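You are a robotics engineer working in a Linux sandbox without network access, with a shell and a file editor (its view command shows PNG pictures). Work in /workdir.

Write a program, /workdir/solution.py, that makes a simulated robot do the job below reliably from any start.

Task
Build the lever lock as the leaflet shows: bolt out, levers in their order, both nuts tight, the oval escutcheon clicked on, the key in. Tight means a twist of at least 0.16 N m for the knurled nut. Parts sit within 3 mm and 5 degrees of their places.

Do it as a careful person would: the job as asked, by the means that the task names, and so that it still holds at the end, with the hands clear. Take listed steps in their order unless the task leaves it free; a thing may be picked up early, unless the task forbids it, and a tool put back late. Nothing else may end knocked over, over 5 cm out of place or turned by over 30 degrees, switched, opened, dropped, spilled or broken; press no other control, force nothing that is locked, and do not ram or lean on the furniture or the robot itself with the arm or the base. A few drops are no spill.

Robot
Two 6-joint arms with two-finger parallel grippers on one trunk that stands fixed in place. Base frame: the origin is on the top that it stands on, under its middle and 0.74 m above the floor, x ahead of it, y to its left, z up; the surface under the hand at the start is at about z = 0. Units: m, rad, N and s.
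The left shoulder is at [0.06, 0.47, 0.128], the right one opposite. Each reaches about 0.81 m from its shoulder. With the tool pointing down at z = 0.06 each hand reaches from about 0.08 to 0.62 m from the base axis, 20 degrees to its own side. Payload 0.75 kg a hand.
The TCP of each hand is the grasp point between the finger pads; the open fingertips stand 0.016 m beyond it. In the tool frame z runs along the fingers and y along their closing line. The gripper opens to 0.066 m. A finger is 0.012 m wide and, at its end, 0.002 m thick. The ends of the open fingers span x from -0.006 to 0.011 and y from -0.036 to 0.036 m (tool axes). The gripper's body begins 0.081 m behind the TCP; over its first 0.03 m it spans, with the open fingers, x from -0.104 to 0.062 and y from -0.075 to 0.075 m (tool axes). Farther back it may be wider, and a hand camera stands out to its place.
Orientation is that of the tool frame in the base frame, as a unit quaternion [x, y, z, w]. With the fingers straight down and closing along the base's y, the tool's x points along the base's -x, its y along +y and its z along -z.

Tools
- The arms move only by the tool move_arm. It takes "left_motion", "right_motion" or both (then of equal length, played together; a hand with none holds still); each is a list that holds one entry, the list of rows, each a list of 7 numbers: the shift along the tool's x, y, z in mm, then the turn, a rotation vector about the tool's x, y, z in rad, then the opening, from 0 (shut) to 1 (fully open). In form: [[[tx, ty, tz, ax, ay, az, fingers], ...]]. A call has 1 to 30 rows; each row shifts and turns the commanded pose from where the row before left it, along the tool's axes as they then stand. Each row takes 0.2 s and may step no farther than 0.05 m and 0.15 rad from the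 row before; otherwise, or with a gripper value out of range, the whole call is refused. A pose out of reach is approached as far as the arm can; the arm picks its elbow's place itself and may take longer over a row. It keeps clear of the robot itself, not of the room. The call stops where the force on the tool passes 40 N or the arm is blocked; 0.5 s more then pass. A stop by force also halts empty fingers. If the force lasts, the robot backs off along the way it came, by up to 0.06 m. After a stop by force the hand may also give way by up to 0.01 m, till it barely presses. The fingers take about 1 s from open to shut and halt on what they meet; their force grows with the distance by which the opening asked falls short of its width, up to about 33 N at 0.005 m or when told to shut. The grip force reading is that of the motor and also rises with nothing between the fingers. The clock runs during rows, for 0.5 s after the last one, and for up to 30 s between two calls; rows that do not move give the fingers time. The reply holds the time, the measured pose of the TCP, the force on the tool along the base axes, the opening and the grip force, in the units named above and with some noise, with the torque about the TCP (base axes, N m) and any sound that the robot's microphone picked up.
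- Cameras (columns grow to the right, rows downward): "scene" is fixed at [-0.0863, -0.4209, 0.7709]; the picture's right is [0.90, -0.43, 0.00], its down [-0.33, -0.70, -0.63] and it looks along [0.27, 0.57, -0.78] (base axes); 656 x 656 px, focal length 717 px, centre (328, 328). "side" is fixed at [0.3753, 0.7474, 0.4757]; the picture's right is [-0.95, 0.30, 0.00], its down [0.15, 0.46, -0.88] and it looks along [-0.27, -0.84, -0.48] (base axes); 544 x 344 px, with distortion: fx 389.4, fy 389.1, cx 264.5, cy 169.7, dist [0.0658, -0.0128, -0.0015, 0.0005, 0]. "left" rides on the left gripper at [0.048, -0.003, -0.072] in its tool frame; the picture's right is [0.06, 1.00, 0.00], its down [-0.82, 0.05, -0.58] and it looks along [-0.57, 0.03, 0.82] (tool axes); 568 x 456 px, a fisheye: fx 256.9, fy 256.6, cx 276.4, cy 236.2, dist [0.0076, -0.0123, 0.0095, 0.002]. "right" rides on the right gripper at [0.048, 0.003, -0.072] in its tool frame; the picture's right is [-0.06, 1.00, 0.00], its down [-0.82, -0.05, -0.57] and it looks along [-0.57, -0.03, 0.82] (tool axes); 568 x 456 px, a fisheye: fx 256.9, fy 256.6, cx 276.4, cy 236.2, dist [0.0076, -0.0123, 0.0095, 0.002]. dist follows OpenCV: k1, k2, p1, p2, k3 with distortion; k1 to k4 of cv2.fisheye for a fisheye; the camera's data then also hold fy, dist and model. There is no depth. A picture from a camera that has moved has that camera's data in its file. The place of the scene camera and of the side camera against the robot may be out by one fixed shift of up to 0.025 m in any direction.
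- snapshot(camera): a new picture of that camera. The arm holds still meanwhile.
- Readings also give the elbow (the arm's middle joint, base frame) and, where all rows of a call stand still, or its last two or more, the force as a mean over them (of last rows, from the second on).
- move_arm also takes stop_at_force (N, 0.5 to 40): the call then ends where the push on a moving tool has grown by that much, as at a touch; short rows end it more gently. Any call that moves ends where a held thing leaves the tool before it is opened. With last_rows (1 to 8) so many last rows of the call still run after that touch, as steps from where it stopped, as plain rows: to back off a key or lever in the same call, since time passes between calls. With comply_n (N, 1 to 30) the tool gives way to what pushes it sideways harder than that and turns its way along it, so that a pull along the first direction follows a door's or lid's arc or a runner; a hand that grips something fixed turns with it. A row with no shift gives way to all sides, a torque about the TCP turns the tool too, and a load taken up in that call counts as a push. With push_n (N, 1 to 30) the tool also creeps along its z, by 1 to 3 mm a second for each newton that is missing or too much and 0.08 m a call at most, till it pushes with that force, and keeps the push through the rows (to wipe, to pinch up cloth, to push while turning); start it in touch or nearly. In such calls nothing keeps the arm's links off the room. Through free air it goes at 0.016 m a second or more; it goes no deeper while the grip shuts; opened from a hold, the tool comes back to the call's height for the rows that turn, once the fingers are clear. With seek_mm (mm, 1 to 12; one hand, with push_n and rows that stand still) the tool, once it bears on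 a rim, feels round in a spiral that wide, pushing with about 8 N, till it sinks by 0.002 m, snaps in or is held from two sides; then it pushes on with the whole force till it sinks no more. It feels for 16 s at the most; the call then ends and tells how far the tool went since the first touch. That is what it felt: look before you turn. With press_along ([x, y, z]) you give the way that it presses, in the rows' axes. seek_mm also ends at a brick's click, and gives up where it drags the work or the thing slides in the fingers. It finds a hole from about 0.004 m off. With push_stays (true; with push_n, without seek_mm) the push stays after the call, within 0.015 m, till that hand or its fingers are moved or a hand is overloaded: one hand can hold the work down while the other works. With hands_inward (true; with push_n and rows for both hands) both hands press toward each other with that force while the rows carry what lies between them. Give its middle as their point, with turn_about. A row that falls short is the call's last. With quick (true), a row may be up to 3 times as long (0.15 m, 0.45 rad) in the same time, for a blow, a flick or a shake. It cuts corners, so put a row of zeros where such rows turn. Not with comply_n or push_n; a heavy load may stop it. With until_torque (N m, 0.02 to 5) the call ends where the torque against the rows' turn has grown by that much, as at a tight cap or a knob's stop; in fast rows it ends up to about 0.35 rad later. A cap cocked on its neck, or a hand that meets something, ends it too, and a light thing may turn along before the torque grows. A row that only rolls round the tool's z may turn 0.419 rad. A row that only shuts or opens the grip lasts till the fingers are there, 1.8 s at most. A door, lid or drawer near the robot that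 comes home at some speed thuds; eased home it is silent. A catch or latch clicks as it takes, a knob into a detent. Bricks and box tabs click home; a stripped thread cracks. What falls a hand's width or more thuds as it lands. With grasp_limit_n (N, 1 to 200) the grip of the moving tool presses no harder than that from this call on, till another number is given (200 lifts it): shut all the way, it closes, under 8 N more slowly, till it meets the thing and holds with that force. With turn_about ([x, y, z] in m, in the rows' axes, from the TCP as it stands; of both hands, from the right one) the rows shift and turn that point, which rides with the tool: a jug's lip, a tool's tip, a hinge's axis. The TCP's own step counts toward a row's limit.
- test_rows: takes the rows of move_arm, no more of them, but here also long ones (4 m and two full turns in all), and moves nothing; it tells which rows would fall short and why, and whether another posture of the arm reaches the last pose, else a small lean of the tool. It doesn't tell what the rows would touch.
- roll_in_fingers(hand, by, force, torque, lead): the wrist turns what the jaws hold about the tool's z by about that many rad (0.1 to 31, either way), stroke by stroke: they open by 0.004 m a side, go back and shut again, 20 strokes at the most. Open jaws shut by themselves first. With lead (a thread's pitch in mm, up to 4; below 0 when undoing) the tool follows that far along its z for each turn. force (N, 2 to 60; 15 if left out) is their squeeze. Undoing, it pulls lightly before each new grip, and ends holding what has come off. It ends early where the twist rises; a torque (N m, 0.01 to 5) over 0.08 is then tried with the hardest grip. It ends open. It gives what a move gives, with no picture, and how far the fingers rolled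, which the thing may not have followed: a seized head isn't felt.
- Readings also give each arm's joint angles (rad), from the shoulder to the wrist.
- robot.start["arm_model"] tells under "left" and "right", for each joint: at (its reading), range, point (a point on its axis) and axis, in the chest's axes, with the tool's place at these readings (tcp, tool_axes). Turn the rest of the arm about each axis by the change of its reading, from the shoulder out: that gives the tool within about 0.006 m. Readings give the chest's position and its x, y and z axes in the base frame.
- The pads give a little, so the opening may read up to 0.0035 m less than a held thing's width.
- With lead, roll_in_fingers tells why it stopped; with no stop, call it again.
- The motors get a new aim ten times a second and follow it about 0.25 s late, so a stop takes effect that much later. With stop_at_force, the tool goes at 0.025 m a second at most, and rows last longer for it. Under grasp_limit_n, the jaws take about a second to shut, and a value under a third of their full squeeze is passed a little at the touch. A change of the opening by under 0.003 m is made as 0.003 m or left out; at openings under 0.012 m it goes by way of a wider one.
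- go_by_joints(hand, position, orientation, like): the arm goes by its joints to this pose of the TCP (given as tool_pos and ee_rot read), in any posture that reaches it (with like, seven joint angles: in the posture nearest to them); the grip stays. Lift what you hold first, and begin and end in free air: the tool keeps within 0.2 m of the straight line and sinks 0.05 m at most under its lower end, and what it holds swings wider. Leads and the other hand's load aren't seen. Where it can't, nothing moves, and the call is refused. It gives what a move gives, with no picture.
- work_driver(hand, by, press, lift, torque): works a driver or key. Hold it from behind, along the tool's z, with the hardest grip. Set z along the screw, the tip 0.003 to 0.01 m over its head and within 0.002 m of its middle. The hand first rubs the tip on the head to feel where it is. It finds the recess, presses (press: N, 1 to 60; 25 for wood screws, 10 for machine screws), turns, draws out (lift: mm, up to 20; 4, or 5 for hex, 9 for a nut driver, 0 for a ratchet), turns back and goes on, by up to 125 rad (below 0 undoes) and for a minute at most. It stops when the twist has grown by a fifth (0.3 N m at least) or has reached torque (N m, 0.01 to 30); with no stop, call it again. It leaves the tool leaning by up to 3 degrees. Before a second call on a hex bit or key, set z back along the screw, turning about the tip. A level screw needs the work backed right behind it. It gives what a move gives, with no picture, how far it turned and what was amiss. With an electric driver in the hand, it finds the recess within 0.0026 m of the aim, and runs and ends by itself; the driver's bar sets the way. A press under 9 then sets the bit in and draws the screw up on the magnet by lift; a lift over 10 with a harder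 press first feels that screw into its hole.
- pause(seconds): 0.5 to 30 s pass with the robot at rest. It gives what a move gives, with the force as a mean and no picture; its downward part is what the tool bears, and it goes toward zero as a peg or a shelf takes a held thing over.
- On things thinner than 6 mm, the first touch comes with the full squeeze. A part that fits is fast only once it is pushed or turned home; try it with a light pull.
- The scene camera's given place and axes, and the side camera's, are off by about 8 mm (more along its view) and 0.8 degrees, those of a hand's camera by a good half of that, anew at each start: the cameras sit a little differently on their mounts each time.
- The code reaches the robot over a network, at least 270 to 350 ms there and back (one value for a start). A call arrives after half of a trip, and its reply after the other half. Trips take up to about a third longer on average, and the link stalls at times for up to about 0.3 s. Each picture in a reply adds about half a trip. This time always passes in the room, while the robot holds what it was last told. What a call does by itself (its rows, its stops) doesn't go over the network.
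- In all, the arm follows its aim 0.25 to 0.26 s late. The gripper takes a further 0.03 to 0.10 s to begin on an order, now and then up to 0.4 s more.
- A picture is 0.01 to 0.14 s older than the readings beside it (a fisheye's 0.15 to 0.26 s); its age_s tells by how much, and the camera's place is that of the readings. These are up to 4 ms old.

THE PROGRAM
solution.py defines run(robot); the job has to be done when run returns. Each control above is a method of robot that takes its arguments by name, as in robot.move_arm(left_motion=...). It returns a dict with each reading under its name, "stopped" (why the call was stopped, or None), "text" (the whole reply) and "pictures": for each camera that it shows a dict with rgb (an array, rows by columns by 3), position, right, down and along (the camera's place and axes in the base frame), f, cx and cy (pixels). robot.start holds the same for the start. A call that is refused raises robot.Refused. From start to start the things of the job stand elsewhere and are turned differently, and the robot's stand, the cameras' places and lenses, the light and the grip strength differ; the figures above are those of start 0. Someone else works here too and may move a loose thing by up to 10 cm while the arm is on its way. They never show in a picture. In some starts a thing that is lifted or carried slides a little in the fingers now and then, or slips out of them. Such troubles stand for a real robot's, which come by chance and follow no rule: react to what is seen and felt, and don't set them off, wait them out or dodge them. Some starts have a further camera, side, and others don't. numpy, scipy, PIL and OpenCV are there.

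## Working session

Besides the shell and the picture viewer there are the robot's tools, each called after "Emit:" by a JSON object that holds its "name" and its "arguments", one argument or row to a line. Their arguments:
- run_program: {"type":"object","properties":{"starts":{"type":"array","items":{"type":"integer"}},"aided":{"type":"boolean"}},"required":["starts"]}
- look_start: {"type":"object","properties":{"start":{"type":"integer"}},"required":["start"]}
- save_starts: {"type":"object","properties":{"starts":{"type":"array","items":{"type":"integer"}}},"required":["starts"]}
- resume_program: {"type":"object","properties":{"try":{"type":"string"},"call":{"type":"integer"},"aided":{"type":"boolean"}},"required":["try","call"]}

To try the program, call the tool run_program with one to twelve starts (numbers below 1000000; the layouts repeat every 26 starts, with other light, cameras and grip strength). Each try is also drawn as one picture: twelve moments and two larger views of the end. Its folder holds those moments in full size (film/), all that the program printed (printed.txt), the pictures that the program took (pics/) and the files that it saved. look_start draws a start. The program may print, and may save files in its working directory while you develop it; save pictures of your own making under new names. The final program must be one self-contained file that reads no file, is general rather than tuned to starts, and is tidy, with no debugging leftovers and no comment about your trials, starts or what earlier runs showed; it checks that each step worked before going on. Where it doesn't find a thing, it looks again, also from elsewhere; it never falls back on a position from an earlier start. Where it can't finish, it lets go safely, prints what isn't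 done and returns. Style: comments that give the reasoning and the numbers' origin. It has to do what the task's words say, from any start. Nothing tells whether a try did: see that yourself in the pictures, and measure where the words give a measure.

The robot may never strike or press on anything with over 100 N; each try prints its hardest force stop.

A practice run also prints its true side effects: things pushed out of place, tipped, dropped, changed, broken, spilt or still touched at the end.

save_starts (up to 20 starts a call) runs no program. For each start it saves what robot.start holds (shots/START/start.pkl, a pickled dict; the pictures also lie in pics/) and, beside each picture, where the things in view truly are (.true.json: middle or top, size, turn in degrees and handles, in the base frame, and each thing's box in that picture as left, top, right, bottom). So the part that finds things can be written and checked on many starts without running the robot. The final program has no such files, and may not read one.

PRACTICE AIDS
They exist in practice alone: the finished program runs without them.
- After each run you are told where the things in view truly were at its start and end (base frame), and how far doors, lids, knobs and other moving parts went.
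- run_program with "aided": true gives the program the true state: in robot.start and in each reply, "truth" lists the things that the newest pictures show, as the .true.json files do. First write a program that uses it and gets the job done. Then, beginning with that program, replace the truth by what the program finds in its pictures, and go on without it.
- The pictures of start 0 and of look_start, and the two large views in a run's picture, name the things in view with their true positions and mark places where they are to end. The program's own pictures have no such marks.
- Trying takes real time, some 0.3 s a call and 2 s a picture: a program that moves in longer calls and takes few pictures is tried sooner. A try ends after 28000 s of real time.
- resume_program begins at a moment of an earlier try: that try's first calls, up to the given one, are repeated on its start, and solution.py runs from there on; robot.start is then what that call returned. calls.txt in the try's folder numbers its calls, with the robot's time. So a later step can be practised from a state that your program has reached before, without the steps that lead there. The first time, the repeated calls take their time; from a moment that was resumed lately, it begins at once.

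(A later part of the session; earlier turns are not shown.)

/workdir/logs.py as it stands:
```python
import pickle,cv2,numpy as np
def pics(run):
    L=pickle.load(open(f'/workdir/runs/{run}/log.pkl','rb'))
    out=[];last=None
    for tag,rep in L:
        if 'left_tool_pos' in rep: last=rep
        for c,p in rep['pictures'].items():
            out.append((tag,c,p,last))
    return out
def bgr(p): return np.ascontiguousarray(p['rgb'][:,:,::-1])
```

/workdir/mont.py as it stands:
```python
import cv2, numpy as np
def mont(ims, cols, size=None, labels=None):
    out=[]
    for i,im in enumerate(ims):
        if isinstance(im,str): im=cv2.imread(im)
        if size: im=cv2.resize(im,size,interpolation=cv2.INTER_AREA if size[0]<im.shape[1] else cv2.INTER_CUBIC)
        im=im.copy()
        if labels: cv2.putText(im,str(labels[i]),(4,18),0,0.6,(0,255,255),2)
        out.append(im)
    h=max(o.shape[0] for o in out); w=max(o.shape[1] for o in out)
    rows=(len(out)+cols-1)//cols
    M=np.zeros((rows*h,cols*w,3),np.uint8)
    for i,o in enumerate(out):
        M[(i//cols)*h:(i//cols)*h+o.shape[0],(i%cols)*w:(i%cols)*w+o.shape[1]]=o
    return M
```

View /workdir/v/a.png

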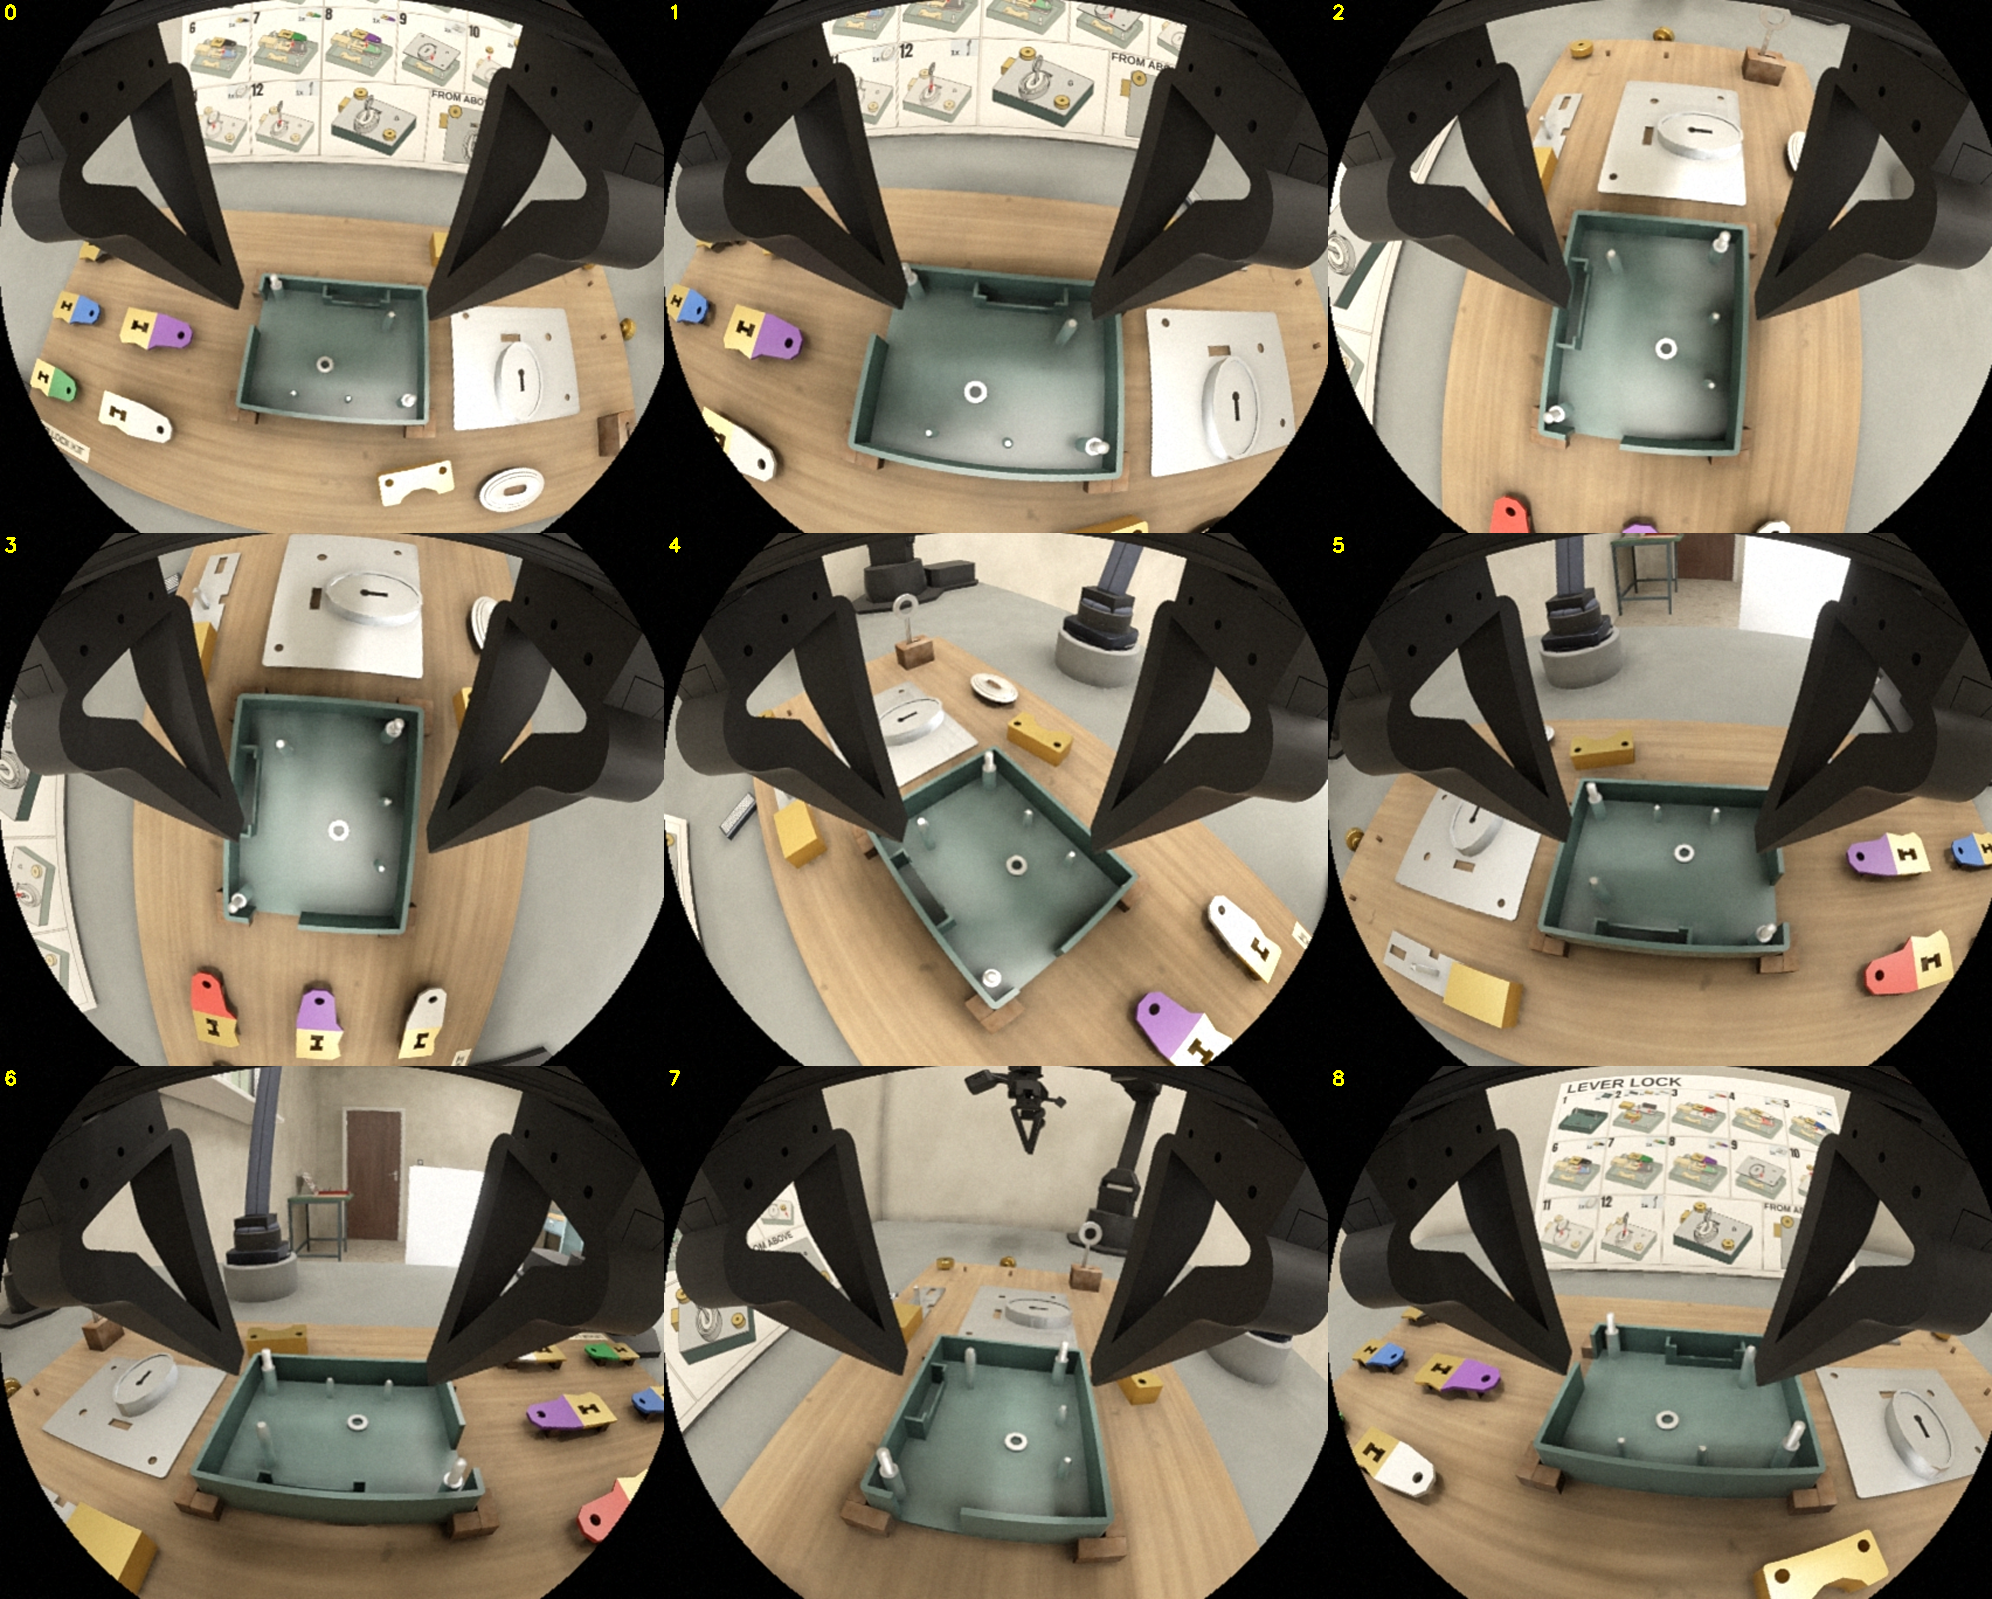

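```bash
cd /workdir; python3 -c "
from mont import *; from logs import *
P=pics('005_start2')
ims=[cv2.rotate(bgr(p[2]),cv2.ROTATE_180)[190:420,150:430] for p in P]
cv2.imwrite('v/a.png',mont(ims[10:22],4,size=(490,402),labels=range(10,22)))
cv2.imwrite('v/b.png',mont(ims[22:34],4,size=(490,402),labels=range(22,34)))
"
```

```text
(no output)
```

View /workdir/v/a.png

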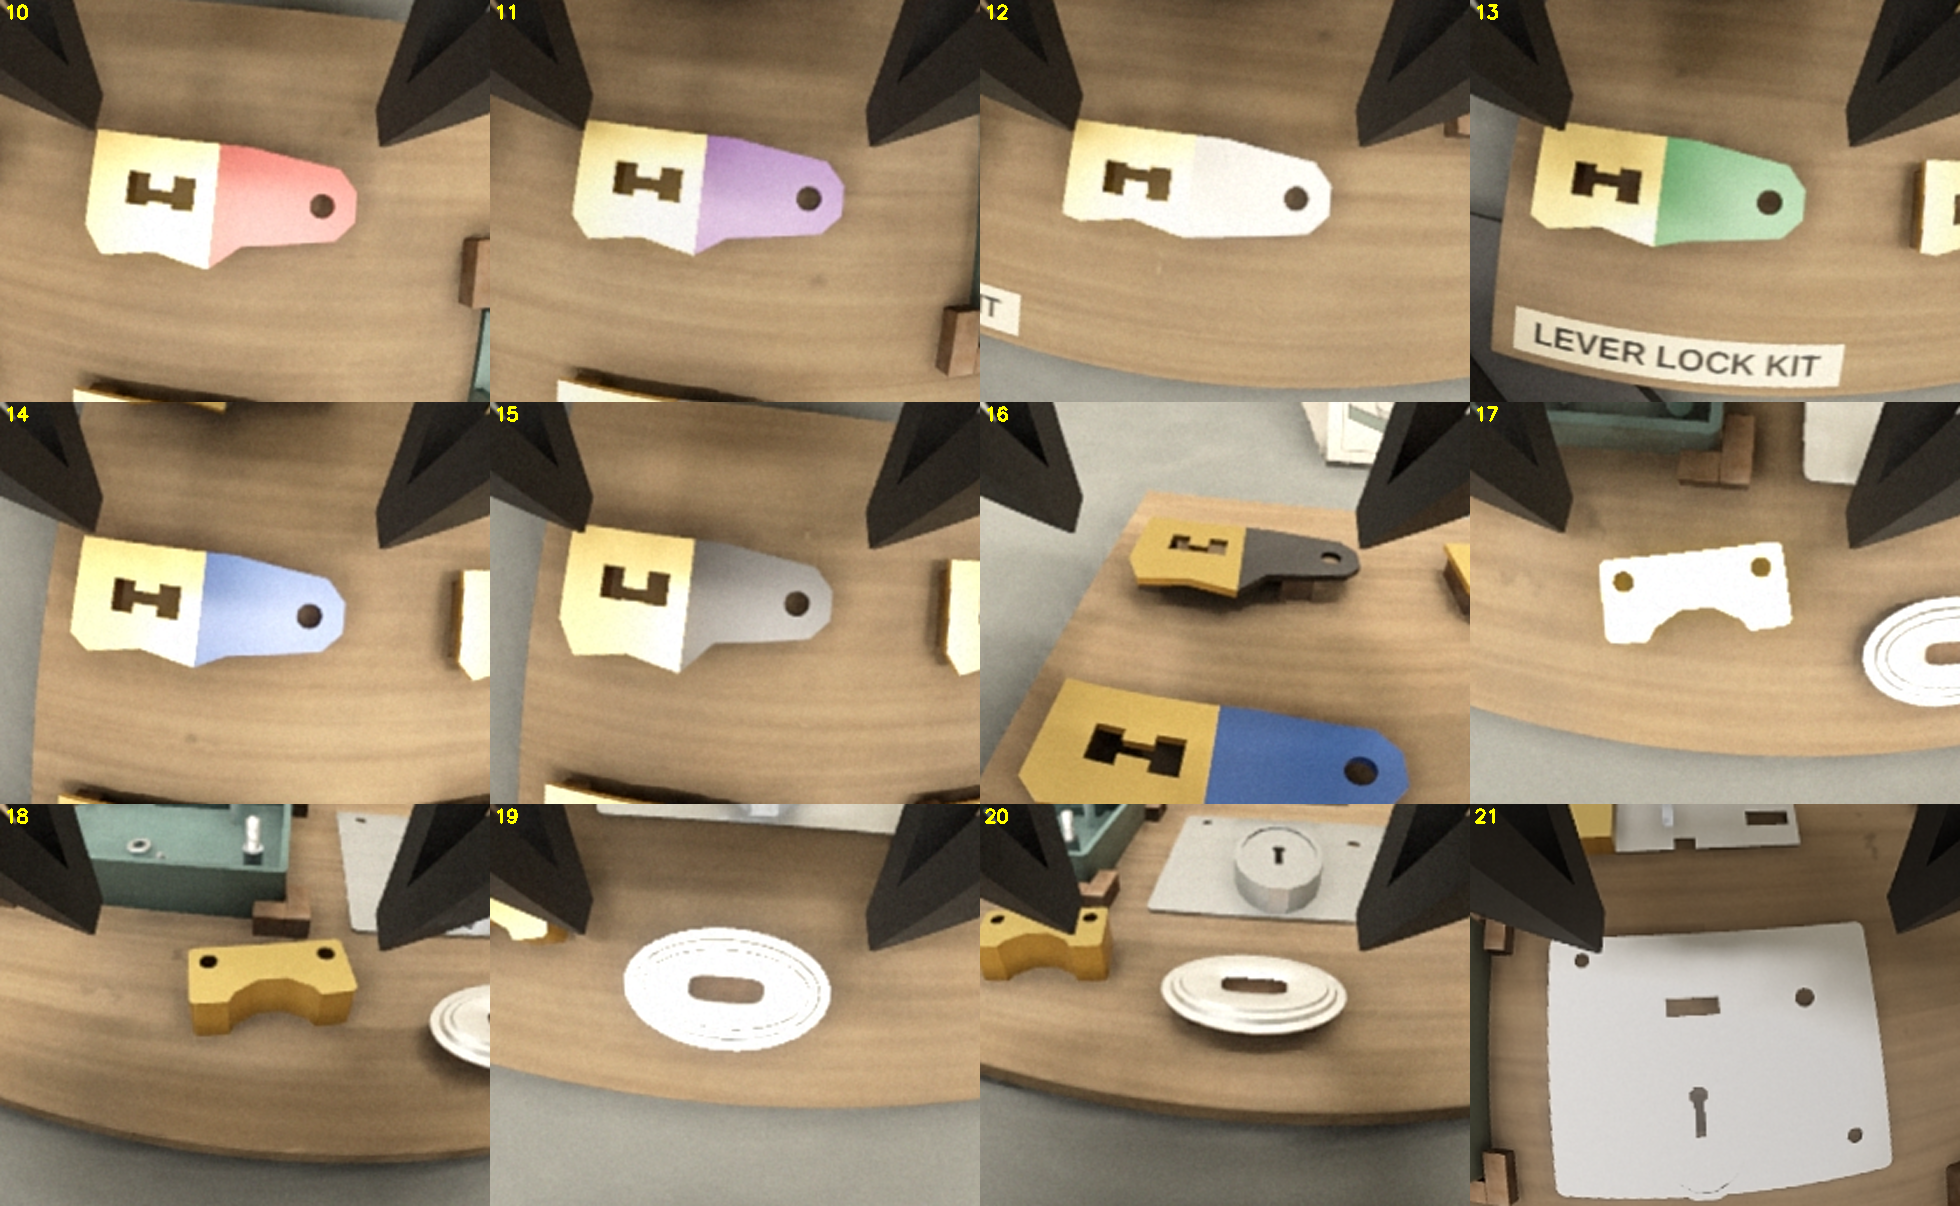

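View /workdir/v/b.png

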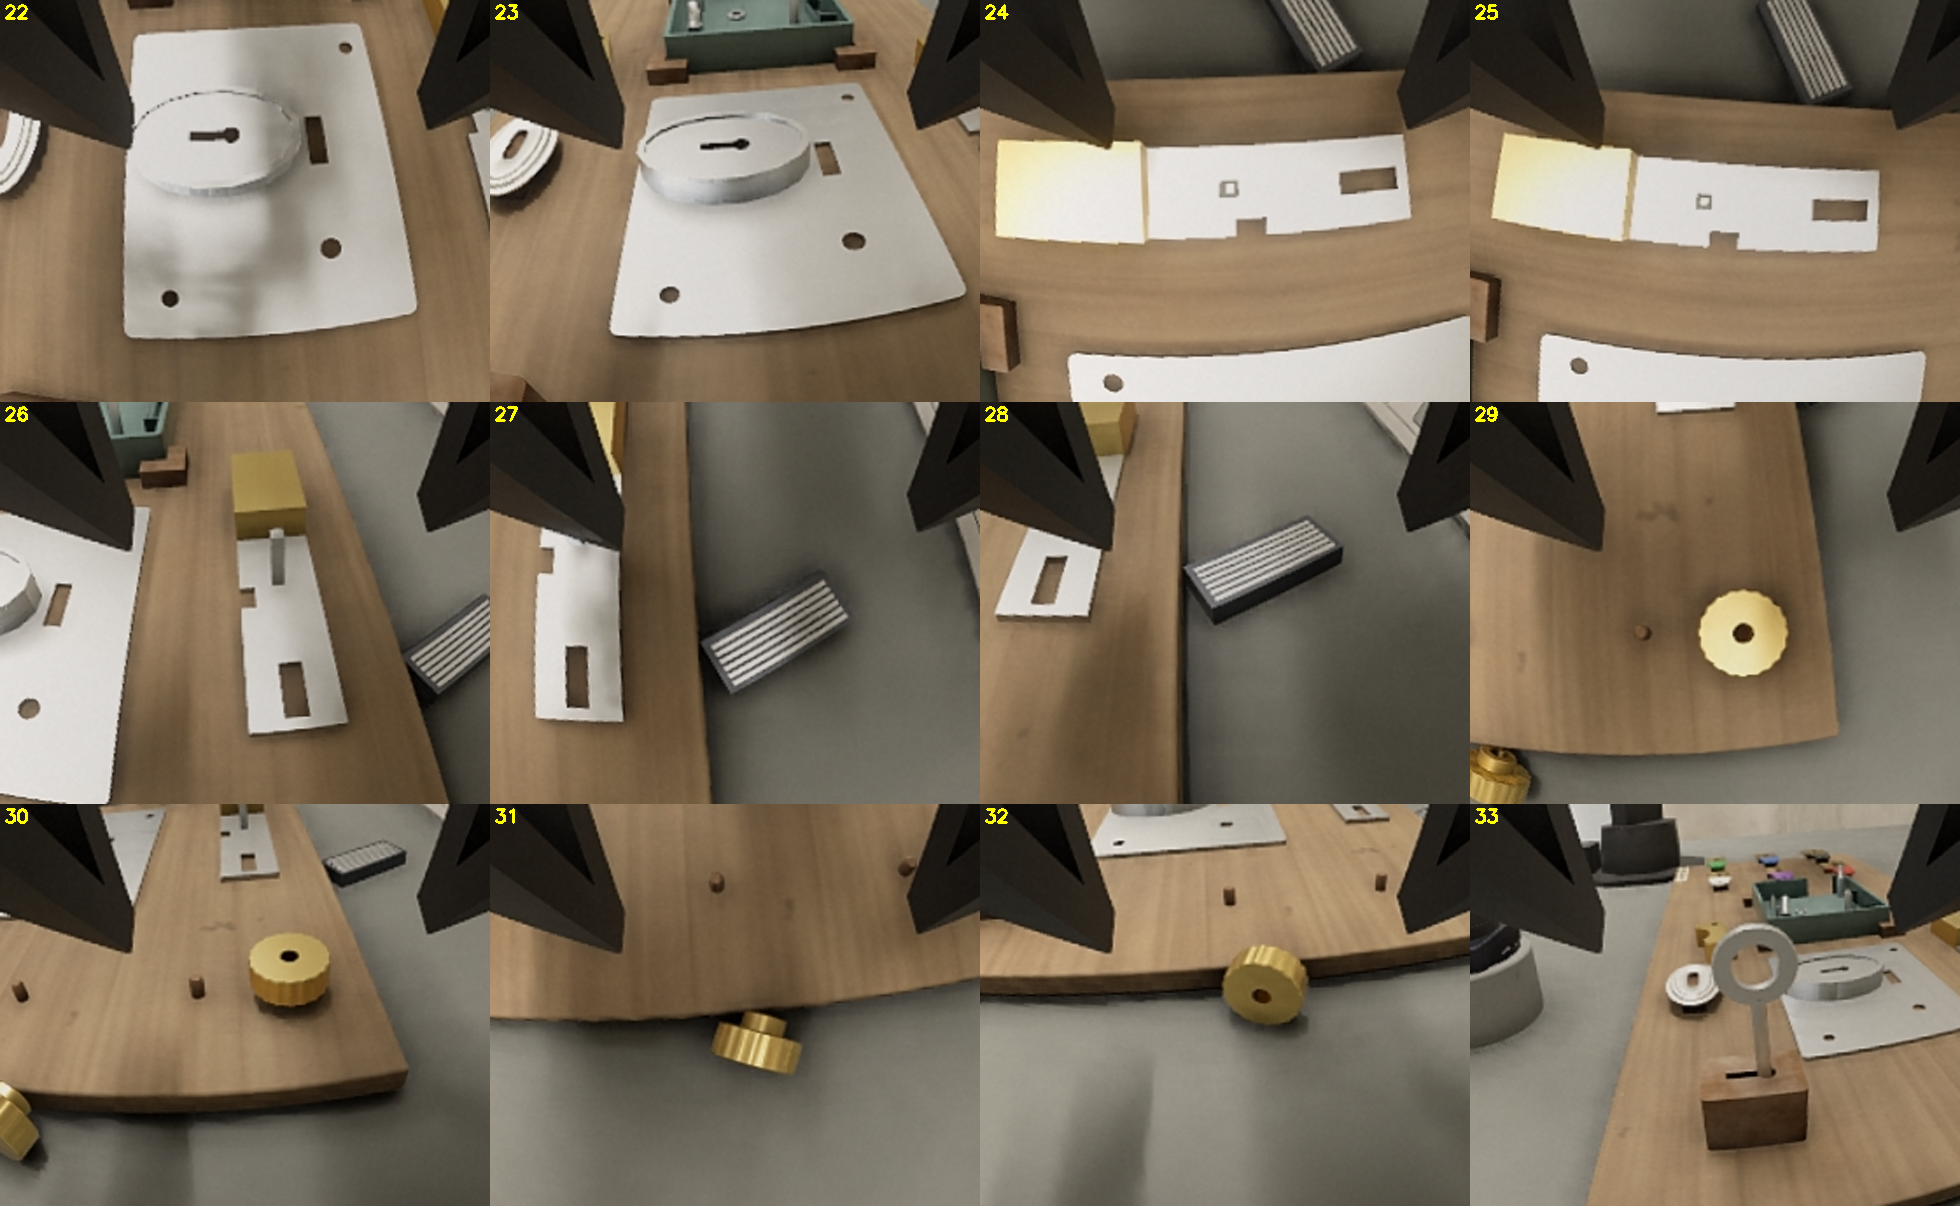

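```bash
cd /workdir; cat > src/a_geometry.py <<'E'
import cv2
import numpy as np
from scipy.spatial.transform import Rotation

# --------------------------------------------------------------------------------------
# Poses: 4 x 4 matrices in millimetres; angles are given in degrees.
# --------------------------------------------------------------------------------------

X, Y, Z = np.eye(3)


def pose(place=(0, 0, 0), axes=None):
    T = np.eye(4)
    T[:3, 3] = place
    if axes is not None:
        T[:3, :3] = axes
    return T


def shift(x=0.0, y=0.0, z=0.0):
    return pose((x, y, z))


def turn(axis, degrees):
    return pose(axes=Rotation.from_rotvec(np.radians(degrees) * unit(axis)).as_matrix())


def inverse(T):
    return pose(-T[:3, :3].T @ T[:3, 3], T[:3, :3].T)


def carry(T, points):
    return np.asarray(points, float) @ T[:3, :3].T + T[:3, 3]


def unit(v):
    v = np.asarray(v, float)
    return v / np.maximum(np.linalg.norm(v, axis=-1, keepdims=True), 1e-12)


def as_pose(step):
    """The pose for six numbers: a shift in mm and a rotation vector in degrees."""
    return pose(step[:3], Rotation.from_rotvec(np.radians(step[3:])).as_matrix())


def as_step(T):
    return np.r_[T[:3, 3], np.degrees(Rotation.from_matrix(T[:3, :3]).as_rotvec())]


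def gap(A, B):
    """How far two poses are apart: (mm, degrees)."""
    step = as_step(inverse(A) @ B)
    return np.linalg.norm(step[:3]), np.linalg.norm(step[3:])


def yaw_of(T):
    return np.degrees(np.arctan2(T[1, 0] - T[0, 1], T[0, 0] + T[1, 1]))


def tilt_of(T):
    return np.degrees(np.arccos(np.clip(T[2, 2], -1, 1)))


def wrap(degrees):
    return (degrees + 180) % 360 - 180


# --------------------------------------------------------------------------------------
# Shapes: every thing is a few prisms, seen by the cameras as sample points on their edges.
# --------------------------------------------------------------------------------------

def box(x0, x1, y0, y1):
    return np.array([(x0, y0), (x1, y0), (x1, y1), (x0, y1)], float)


def oval(x, y, rx, ry=None, corners=24):
    a = np.arange(corners) * 2 * np.pi / corners
    return np.c_[x + rx * np.cos(a), y + (ry or rx) * np.sin(a)]


def rounded_box(x0, x1, y0, y1, radius):
    centres = [(x1 - radius, y1 - radius), (x0 + radius, y1 - radius),
               (x0 + radius, y0 + radius), (x1 - radius, y0 + radius)]
    return np.vstack([oval(x, y, radius, corners=16)[np.arange(4 * i, 4 * i + 5) % 16]
                      for i, (x, y) in enumerate(centres)])


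def cross2(a, b):
    return a[..., 0] * b[..., 1] - a[..., 1] * b[..., 0]


class Prism:
    """An outline with holes, raised from z0 to z1 in `frame`. `rims` names the ends whose
    edges show ("t" top, "b" bottom, "s" the sides); `tag` lets a fit pick out or skip it."""

    def __init__(self, outline, z0, z1, holes=(), frame=None, rims="tbs", tag=""):
        self.rings = []
        for i, ring in enumerate([outline, *holes]):
            ring = np.asarray(ring, float)
            anticlockwise = cross2(ring, np.roll(ring, -1, 0)).sum() > 0
            self.rings.append(ring if anticlockwise == (i == 0) else ring[::-1])
        self.z0, self.z1, self.rims, self.tag = z0, z1, rims, tag
        self.frame = np.eye(4) if frame is None else frame
        self.starts = np.vstack(self.rings)
        self.sides = np.vstack([np.roll(ring, -1, 0) - ring for ring in self.rings])
        self.low, self.high = self.starts.min(0), self.starts.max(0)

    def contains(self, points):
        """Even-odd test of plane points against the outline and its holes."""
        rel = points[:, None] - self.starts
        rise = self.sides[:, 1]
        spans = (rel[..., 1] >= 0) != (rel[..., 1] >= rise)
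        return (spans & ((cross2(self.sides, rel) > 0) == (rise > 0))).sum(1) % 2 == 1

    def hides(self, points, eye):
        """Which lines of sight from `points` to `eye` run through this prism."""
        back = inverse(self.frame)
        points, eye = carry(back, points), carry(back, eye)
        way = eye - points
        way[np.abs(way) < 1e-9] = 1e-9
        t0 = (np.r_[self.low, self.z0] - points) / way
        t1 = (np.r_[self.high, self.z1] - points) / way
        enter = np.maximum(np.minimum(t0, t1).max(1), 0)
        leave = np.minimum(np.maximum(t0, t1).min(1), 1)
        hidden = enter < leave
        near = np.flatnonzero(hidden)
        if len(near):
            a = (points[near] + way[near] * enter[near, None])[:, :2]
            d = (way[near] * (leave - enter)[near, None])[:, :2]
            rel = self.starts - a[:, None]
            det = cross2(d[:, None], self.sides)
            det[np.abs(det) < 1e-12] = 1e-12
            s, t = cross2(rel, self.sides) / det, cross2(rel, d[:, None]) / det
            crossed = ((s > 0) & (s < 1) & (t >= 0) & (t <= 1)).any(1)
            hidden[near] = crossed | self.contains(a + d / 2)
        return hidden

    def edges(self):
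        """Its edges as (start, end, normal of one face, normal of the other, smooth)."""
        for ring in self.rings:
            way = unit(np.roll(ring, -1, 0) - ring)
            normals = np.c_[way[:, 1], -way[:, 0], np.zeros(len(ring))]
            for i, a in enumerate(ring):
                b = ring[(i + 1) % len(ring)]
                if "t" in self.rims:
                    yield np.r_[a, self.z1], np.r_[b, self.z1], Z, normals[i], False
                if "b" in self.rims:
                    yield np.r_[a, self.z0], np.r_[b, self.z0], -Z, normals[i], False
                if "s" in self.rims and self.z1 - self.z0 > 3.5:
                    smooth = normals[i] @ normals[i - 1] > 0.85
                    yield np.r_[a, self.z0], np.r_[a, self.z1], normals[i - 1], normals[i], smooth


class Shape:
    """Prisms and painted lines (start, end, normal of their face), sampled `spacing` mm apart."""

    def __init__(self, prisms, lines=(), spacing=2.0, counts=None):
        self.prisms = prisms
        edges = [(carry(p.frame, a), carry(p.frame, b), p.frame[:3, :3] @ n, p.frame[:3, :3] @ m,
                  smooth, p.tag) for p in prisms for a, b, n, m, smooth in p.edges()]
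        edges += [(np.array(a, float), np.array(b, float), n, n, False, "line") for a, b, n in lines]
        a, b, n, m, smooth, tags = (np.array(column) for column in zip(*edges))
        length = np.linalg.norm(b - a, axis=1)
        self.counts = np.maximum(np.round(length / spacing), 1).astype(int) if counts is None else counts
        self.edge = np.repeat(np.arange(len(a)), self.counts)
        part = np.concatenate([(np.arange(k) + 0.5) / k for k in self.counts])
        self.points = a[self.edge] + (b - a)[self.edge] * part[:, None]
        self.tangents = unit(b - a)[self.edge]
        self.normals = n[self.edge], m[self.edge]
        self.smooth, self.tags = smooth[self.edge], tags[self.edge]
        self.weights = np.minimum(length / self.counts / spacing, 1)[self.edge]
        self.low, self.high = self.points.min(0), self.points.max(0)
        self.middle = (self.low + self.high) / 2

    def hides(self, points, eye):
        hidden = np.zeros(len(points), bool)
        for prism in self.prisms:
            hidden |= prism.hides(points, eye)
        return hidden

    def seen_from(self, eye):
        """Which samples show from `eye`; a round side shows only where it is the outline."""
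        sight = unit(eye - self.points)
        one, other = ((sight * n).sum(1) > 0 for n in self.normals)
        seen = np.where(self.smooth, one != other, one | other)
        lifted = self.points + 0.3 * sight + 0.1 * unit(self.normals[0] + self.normals[1])
        seen[seen] = ~self.hides(lifted[seen], eye)
        return seen

E
cat > src/b_view.py <<'E'

# --------------------------------------------------------------------------------------
# Pictures, and fitting a shape's edges to them
# --------------------------------------------------------------------------------------

class View:
    """One picture with its lens and the camera's pose (right, down, along)."""

    def __init__(self, picture):
        self.rgb = picture["rgb"].astype(np.float32)
        axes = np.column_stack([picture["right"], picture["down"], picture["along"]])
        self.pose = pose(1000 * np.asarray(picture["position"]), Rotation.from_matrix(axes).as_matrix())
        self.focal = np.array([picture["f"], picture.get("fy", picture["f"])])
        self.centre = np.array([picture["cx"], picture["cy"]])
        self.fisheye = picture.get("model") == "fisheye"
        self.dist = np.asarray(picture.get("dist", np.zeros(5)), float)
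        self.smoothed = cv2.GaussianBlur(self.rgb, (0, 0), 0.6)
        self.free = np.ones(self.rgb.shape[:2], np.uint8)      # 0 where nothing can be seen
        if self.fisheye:
            self.free[:] = 0                                    # the lens fills a circle only
            cv2.circle(self.free, tuple(int(c) for c in self.centre), 272, 1, -1)
        self.free[:3] = self.free[-3:] = self.free[:, :3] = self.free[:, -3:] = 0

    @property
    def eye(self):
        return self.pose[:3, 3]

    def bend(self, angle):
        return angle * np.polyval(np.r_[self.dist[3::-1], 1], angle ** 2)

    def project(self, points):
        P = (np.asarray(points, float) - self.eye) @ self.pose[:3, :3]
        if self.fisheye:
            r = np.maximum(np.hypot(P[..., 0], P[..., 1]), 1e-9)
            flat = P[..., :2] * (self.bend(np.minimum(np.arctan2(r, P[..., 2]), 1.6)) / r)[..., None]
        else:
            flat = P[..., :2] / np.maximum(P[..., 2:], 1e-3)
            r2 = np.minimum((flat ** 2).sum(-1, keepdims=True), 2)
            flat = flat * (1 + self.dist[0] * r2 + self.dist[1] * r2 ** 2)
        return flat * self.focal + self.centre

    def rays(self, pixels):
        flat = (np.asarray(pixels, float) - self.centre) / self.focal
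        r = np.maximum(np.linalg.norm(flat, axis=-1, keepdims=True), 1e-9)
        if self.fisheye:
            table = np.linspace(0, 1.6, 400)
            angle = np.interp(r, self.bend(table), table)
        else:
            table = np.linspace(0, 1.4, 400)
            angle = np.arctan(np.interp(r, table * (1 + self.dist[0] * table ** 2 + self.dist[1] * table ** 4), table))
        return np.concatenate([flat / r * np.sin(angle), np.cos(angle)], -1) @ self.pose[:3, :3].T

    def on_level(self, pixels, z):
        rays = self.rays(pixels)
        return self.eye + rays * (z - self.eye[2]) / np.minimum(rays[..., 2:], -1e-3)

    def sample(self, image, pixels, how=cv2.INTER_LINEAR):
        grid = np.asarray(pixels, np.float32)
        flat = grid.reshape(len(grid), -1, 2)
        return cv2.remap(image, flat, None, how).reshape(grid.shape[:-1] + image.shape[2:])

    def is_free(self, pixels):
        return self.sample(self.free, pixels, cv2.INTER_NEAREST) > 0

E
cat > dev.py <<'E'
import pickle,glob,sys,os
_src=sorted(glob.glob('/workdir/src/[a-z]_*.py'))
for _f in _src: exec(compile(open(_f).read(),_f,'exec'))
from mont import mont
from logs import pics,bgr
np.set_printoptions(precision=2, suppress=True, linewidth=170)
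def rect(v,T,x0,x1,y0,y1,sc=8,grid=10):
    """top view of plane z=0 of frame T; picture up = +x, left = +y"""
    xs=np.arange(x1,x0,-1/sc); ys=np.arange(y1,y0,-1/sc)
    P=np.stack([*np.meshgrid(xs,ys,indexing='ij'),np.zeros((len(xs),len(ys)))],-1)
    im=v.sample(v.rgb,v.project(carry(T,P)),cv2.INTER_CUBIC)
    im=np.ascontiguousarray(np.clip(im,0,255).astype(np.uint8)[:,:,::-1])
    if grid:
        o=im.copy()
        for x in np.arange(np.ceil(x0/grid)*grid,x1,grid):
            r=int(round((x1-x)*sc)); cv2.line(o,(0,r),(im.shape[1],r),(0,0,255),1); cv2.putText(im,str(int(x)),(0,r-2),0,0.45,(255,255,0),1)
        for y in np.arange(np.ceil(y0/grid)*grid,y1,grid):
            c=int(round((y1-y)*sc)); cv2.line(o,(c,0),(c,im.shape[0]),(0,0,255),1); cv2.putText(im,str(int(y)),(c+2,12),0,0.45,(255,255,0),1)
        im=cv2.addWeighted(im,0.7,o,0.3,0)
    return im
def overlay(v,items,sc=3,crop=None,rot=True,pad=15):
    im=cv2.resize(np.clip(v.rgb,0,255).astype(np.uint8)[:,:,::-1],None,fx=sc,fy=sc,interpolation=cv2.INTER_CUBIC)
    allp=[]
    cols=[(0,0,255),(255,0,255),(0,255,0),(255,255,0),(0,255,255)]
    for k,(sh,T) in enumerate(items):
        s=sh.seen_from(carry(inverse(T),v.eye))
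        uv=v.project(carry(T,sh.points[s]))
        if k==0: allp=uv
        for u in uv: cv2.circle(im,tuple(int(round(c*4)) for c in np.clip((u+0.5)*sc-0.5,-1e4,1e4)),4,cols[k%5],-1,cv2.LINE_AA,2)
    if crop is True:
        lo=np.maximum(allp.min(0)-pad,0);hi=allp.max(0)+pad; crop=(lo[0],lo[1],hi[0],hi[1])
    if crop is not None:
        x0,y0,x1,y1=[int(c*sc) for c in crop]; im=im[y0:y1,x0:x1]
    return cv2.rotate(im,cv2.ROTATE_180) if rot else im
def zoom(v,crop,sc=4,grid=20):
    x0,y0,x1,y1=crop
    im=cv2.resize(np.clip(v.rgb[y0:y1,x0:x1],0,255).astype(np.uint8)[:,:,::-1],None,fx=sc,fy=sc,interpolation=cv2.INTER_CUBIC)
    for x in range(-(-x0//grid)*grid,x1,grid):
        c=int((x-x0+0.5)*sc); cv2.putText(im,str(x),(c+2,12),0,0.45,(255,255,0),1)
        for y in range(-(-y0//grid)*grid,y1,grid):
            r=int((y-y0+0.5)*sc); cv2.drawMarker(im,(c,r),(0,0,255),cv2.MARKER_CROSS,7)
    for y in range(-(-y0//grid)*grid,y1,grid):
        cv2.putText(im,str(y),(0,int((y-y0+0.5)*sc)-2),0,0.45,(255,255,0),1)
    return im
E
python3 -c "
from dev import *
P=pics('005_start2')
V=[View(p[2]) for p in P]
C=shift(261,130,12)
cv2.imwrite('v/a.png',mont([rect(V[i],C@shift(z=24),-70,70,-80,80,6) for i in (0,3)],2))
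"
```

```text
(no output)
```

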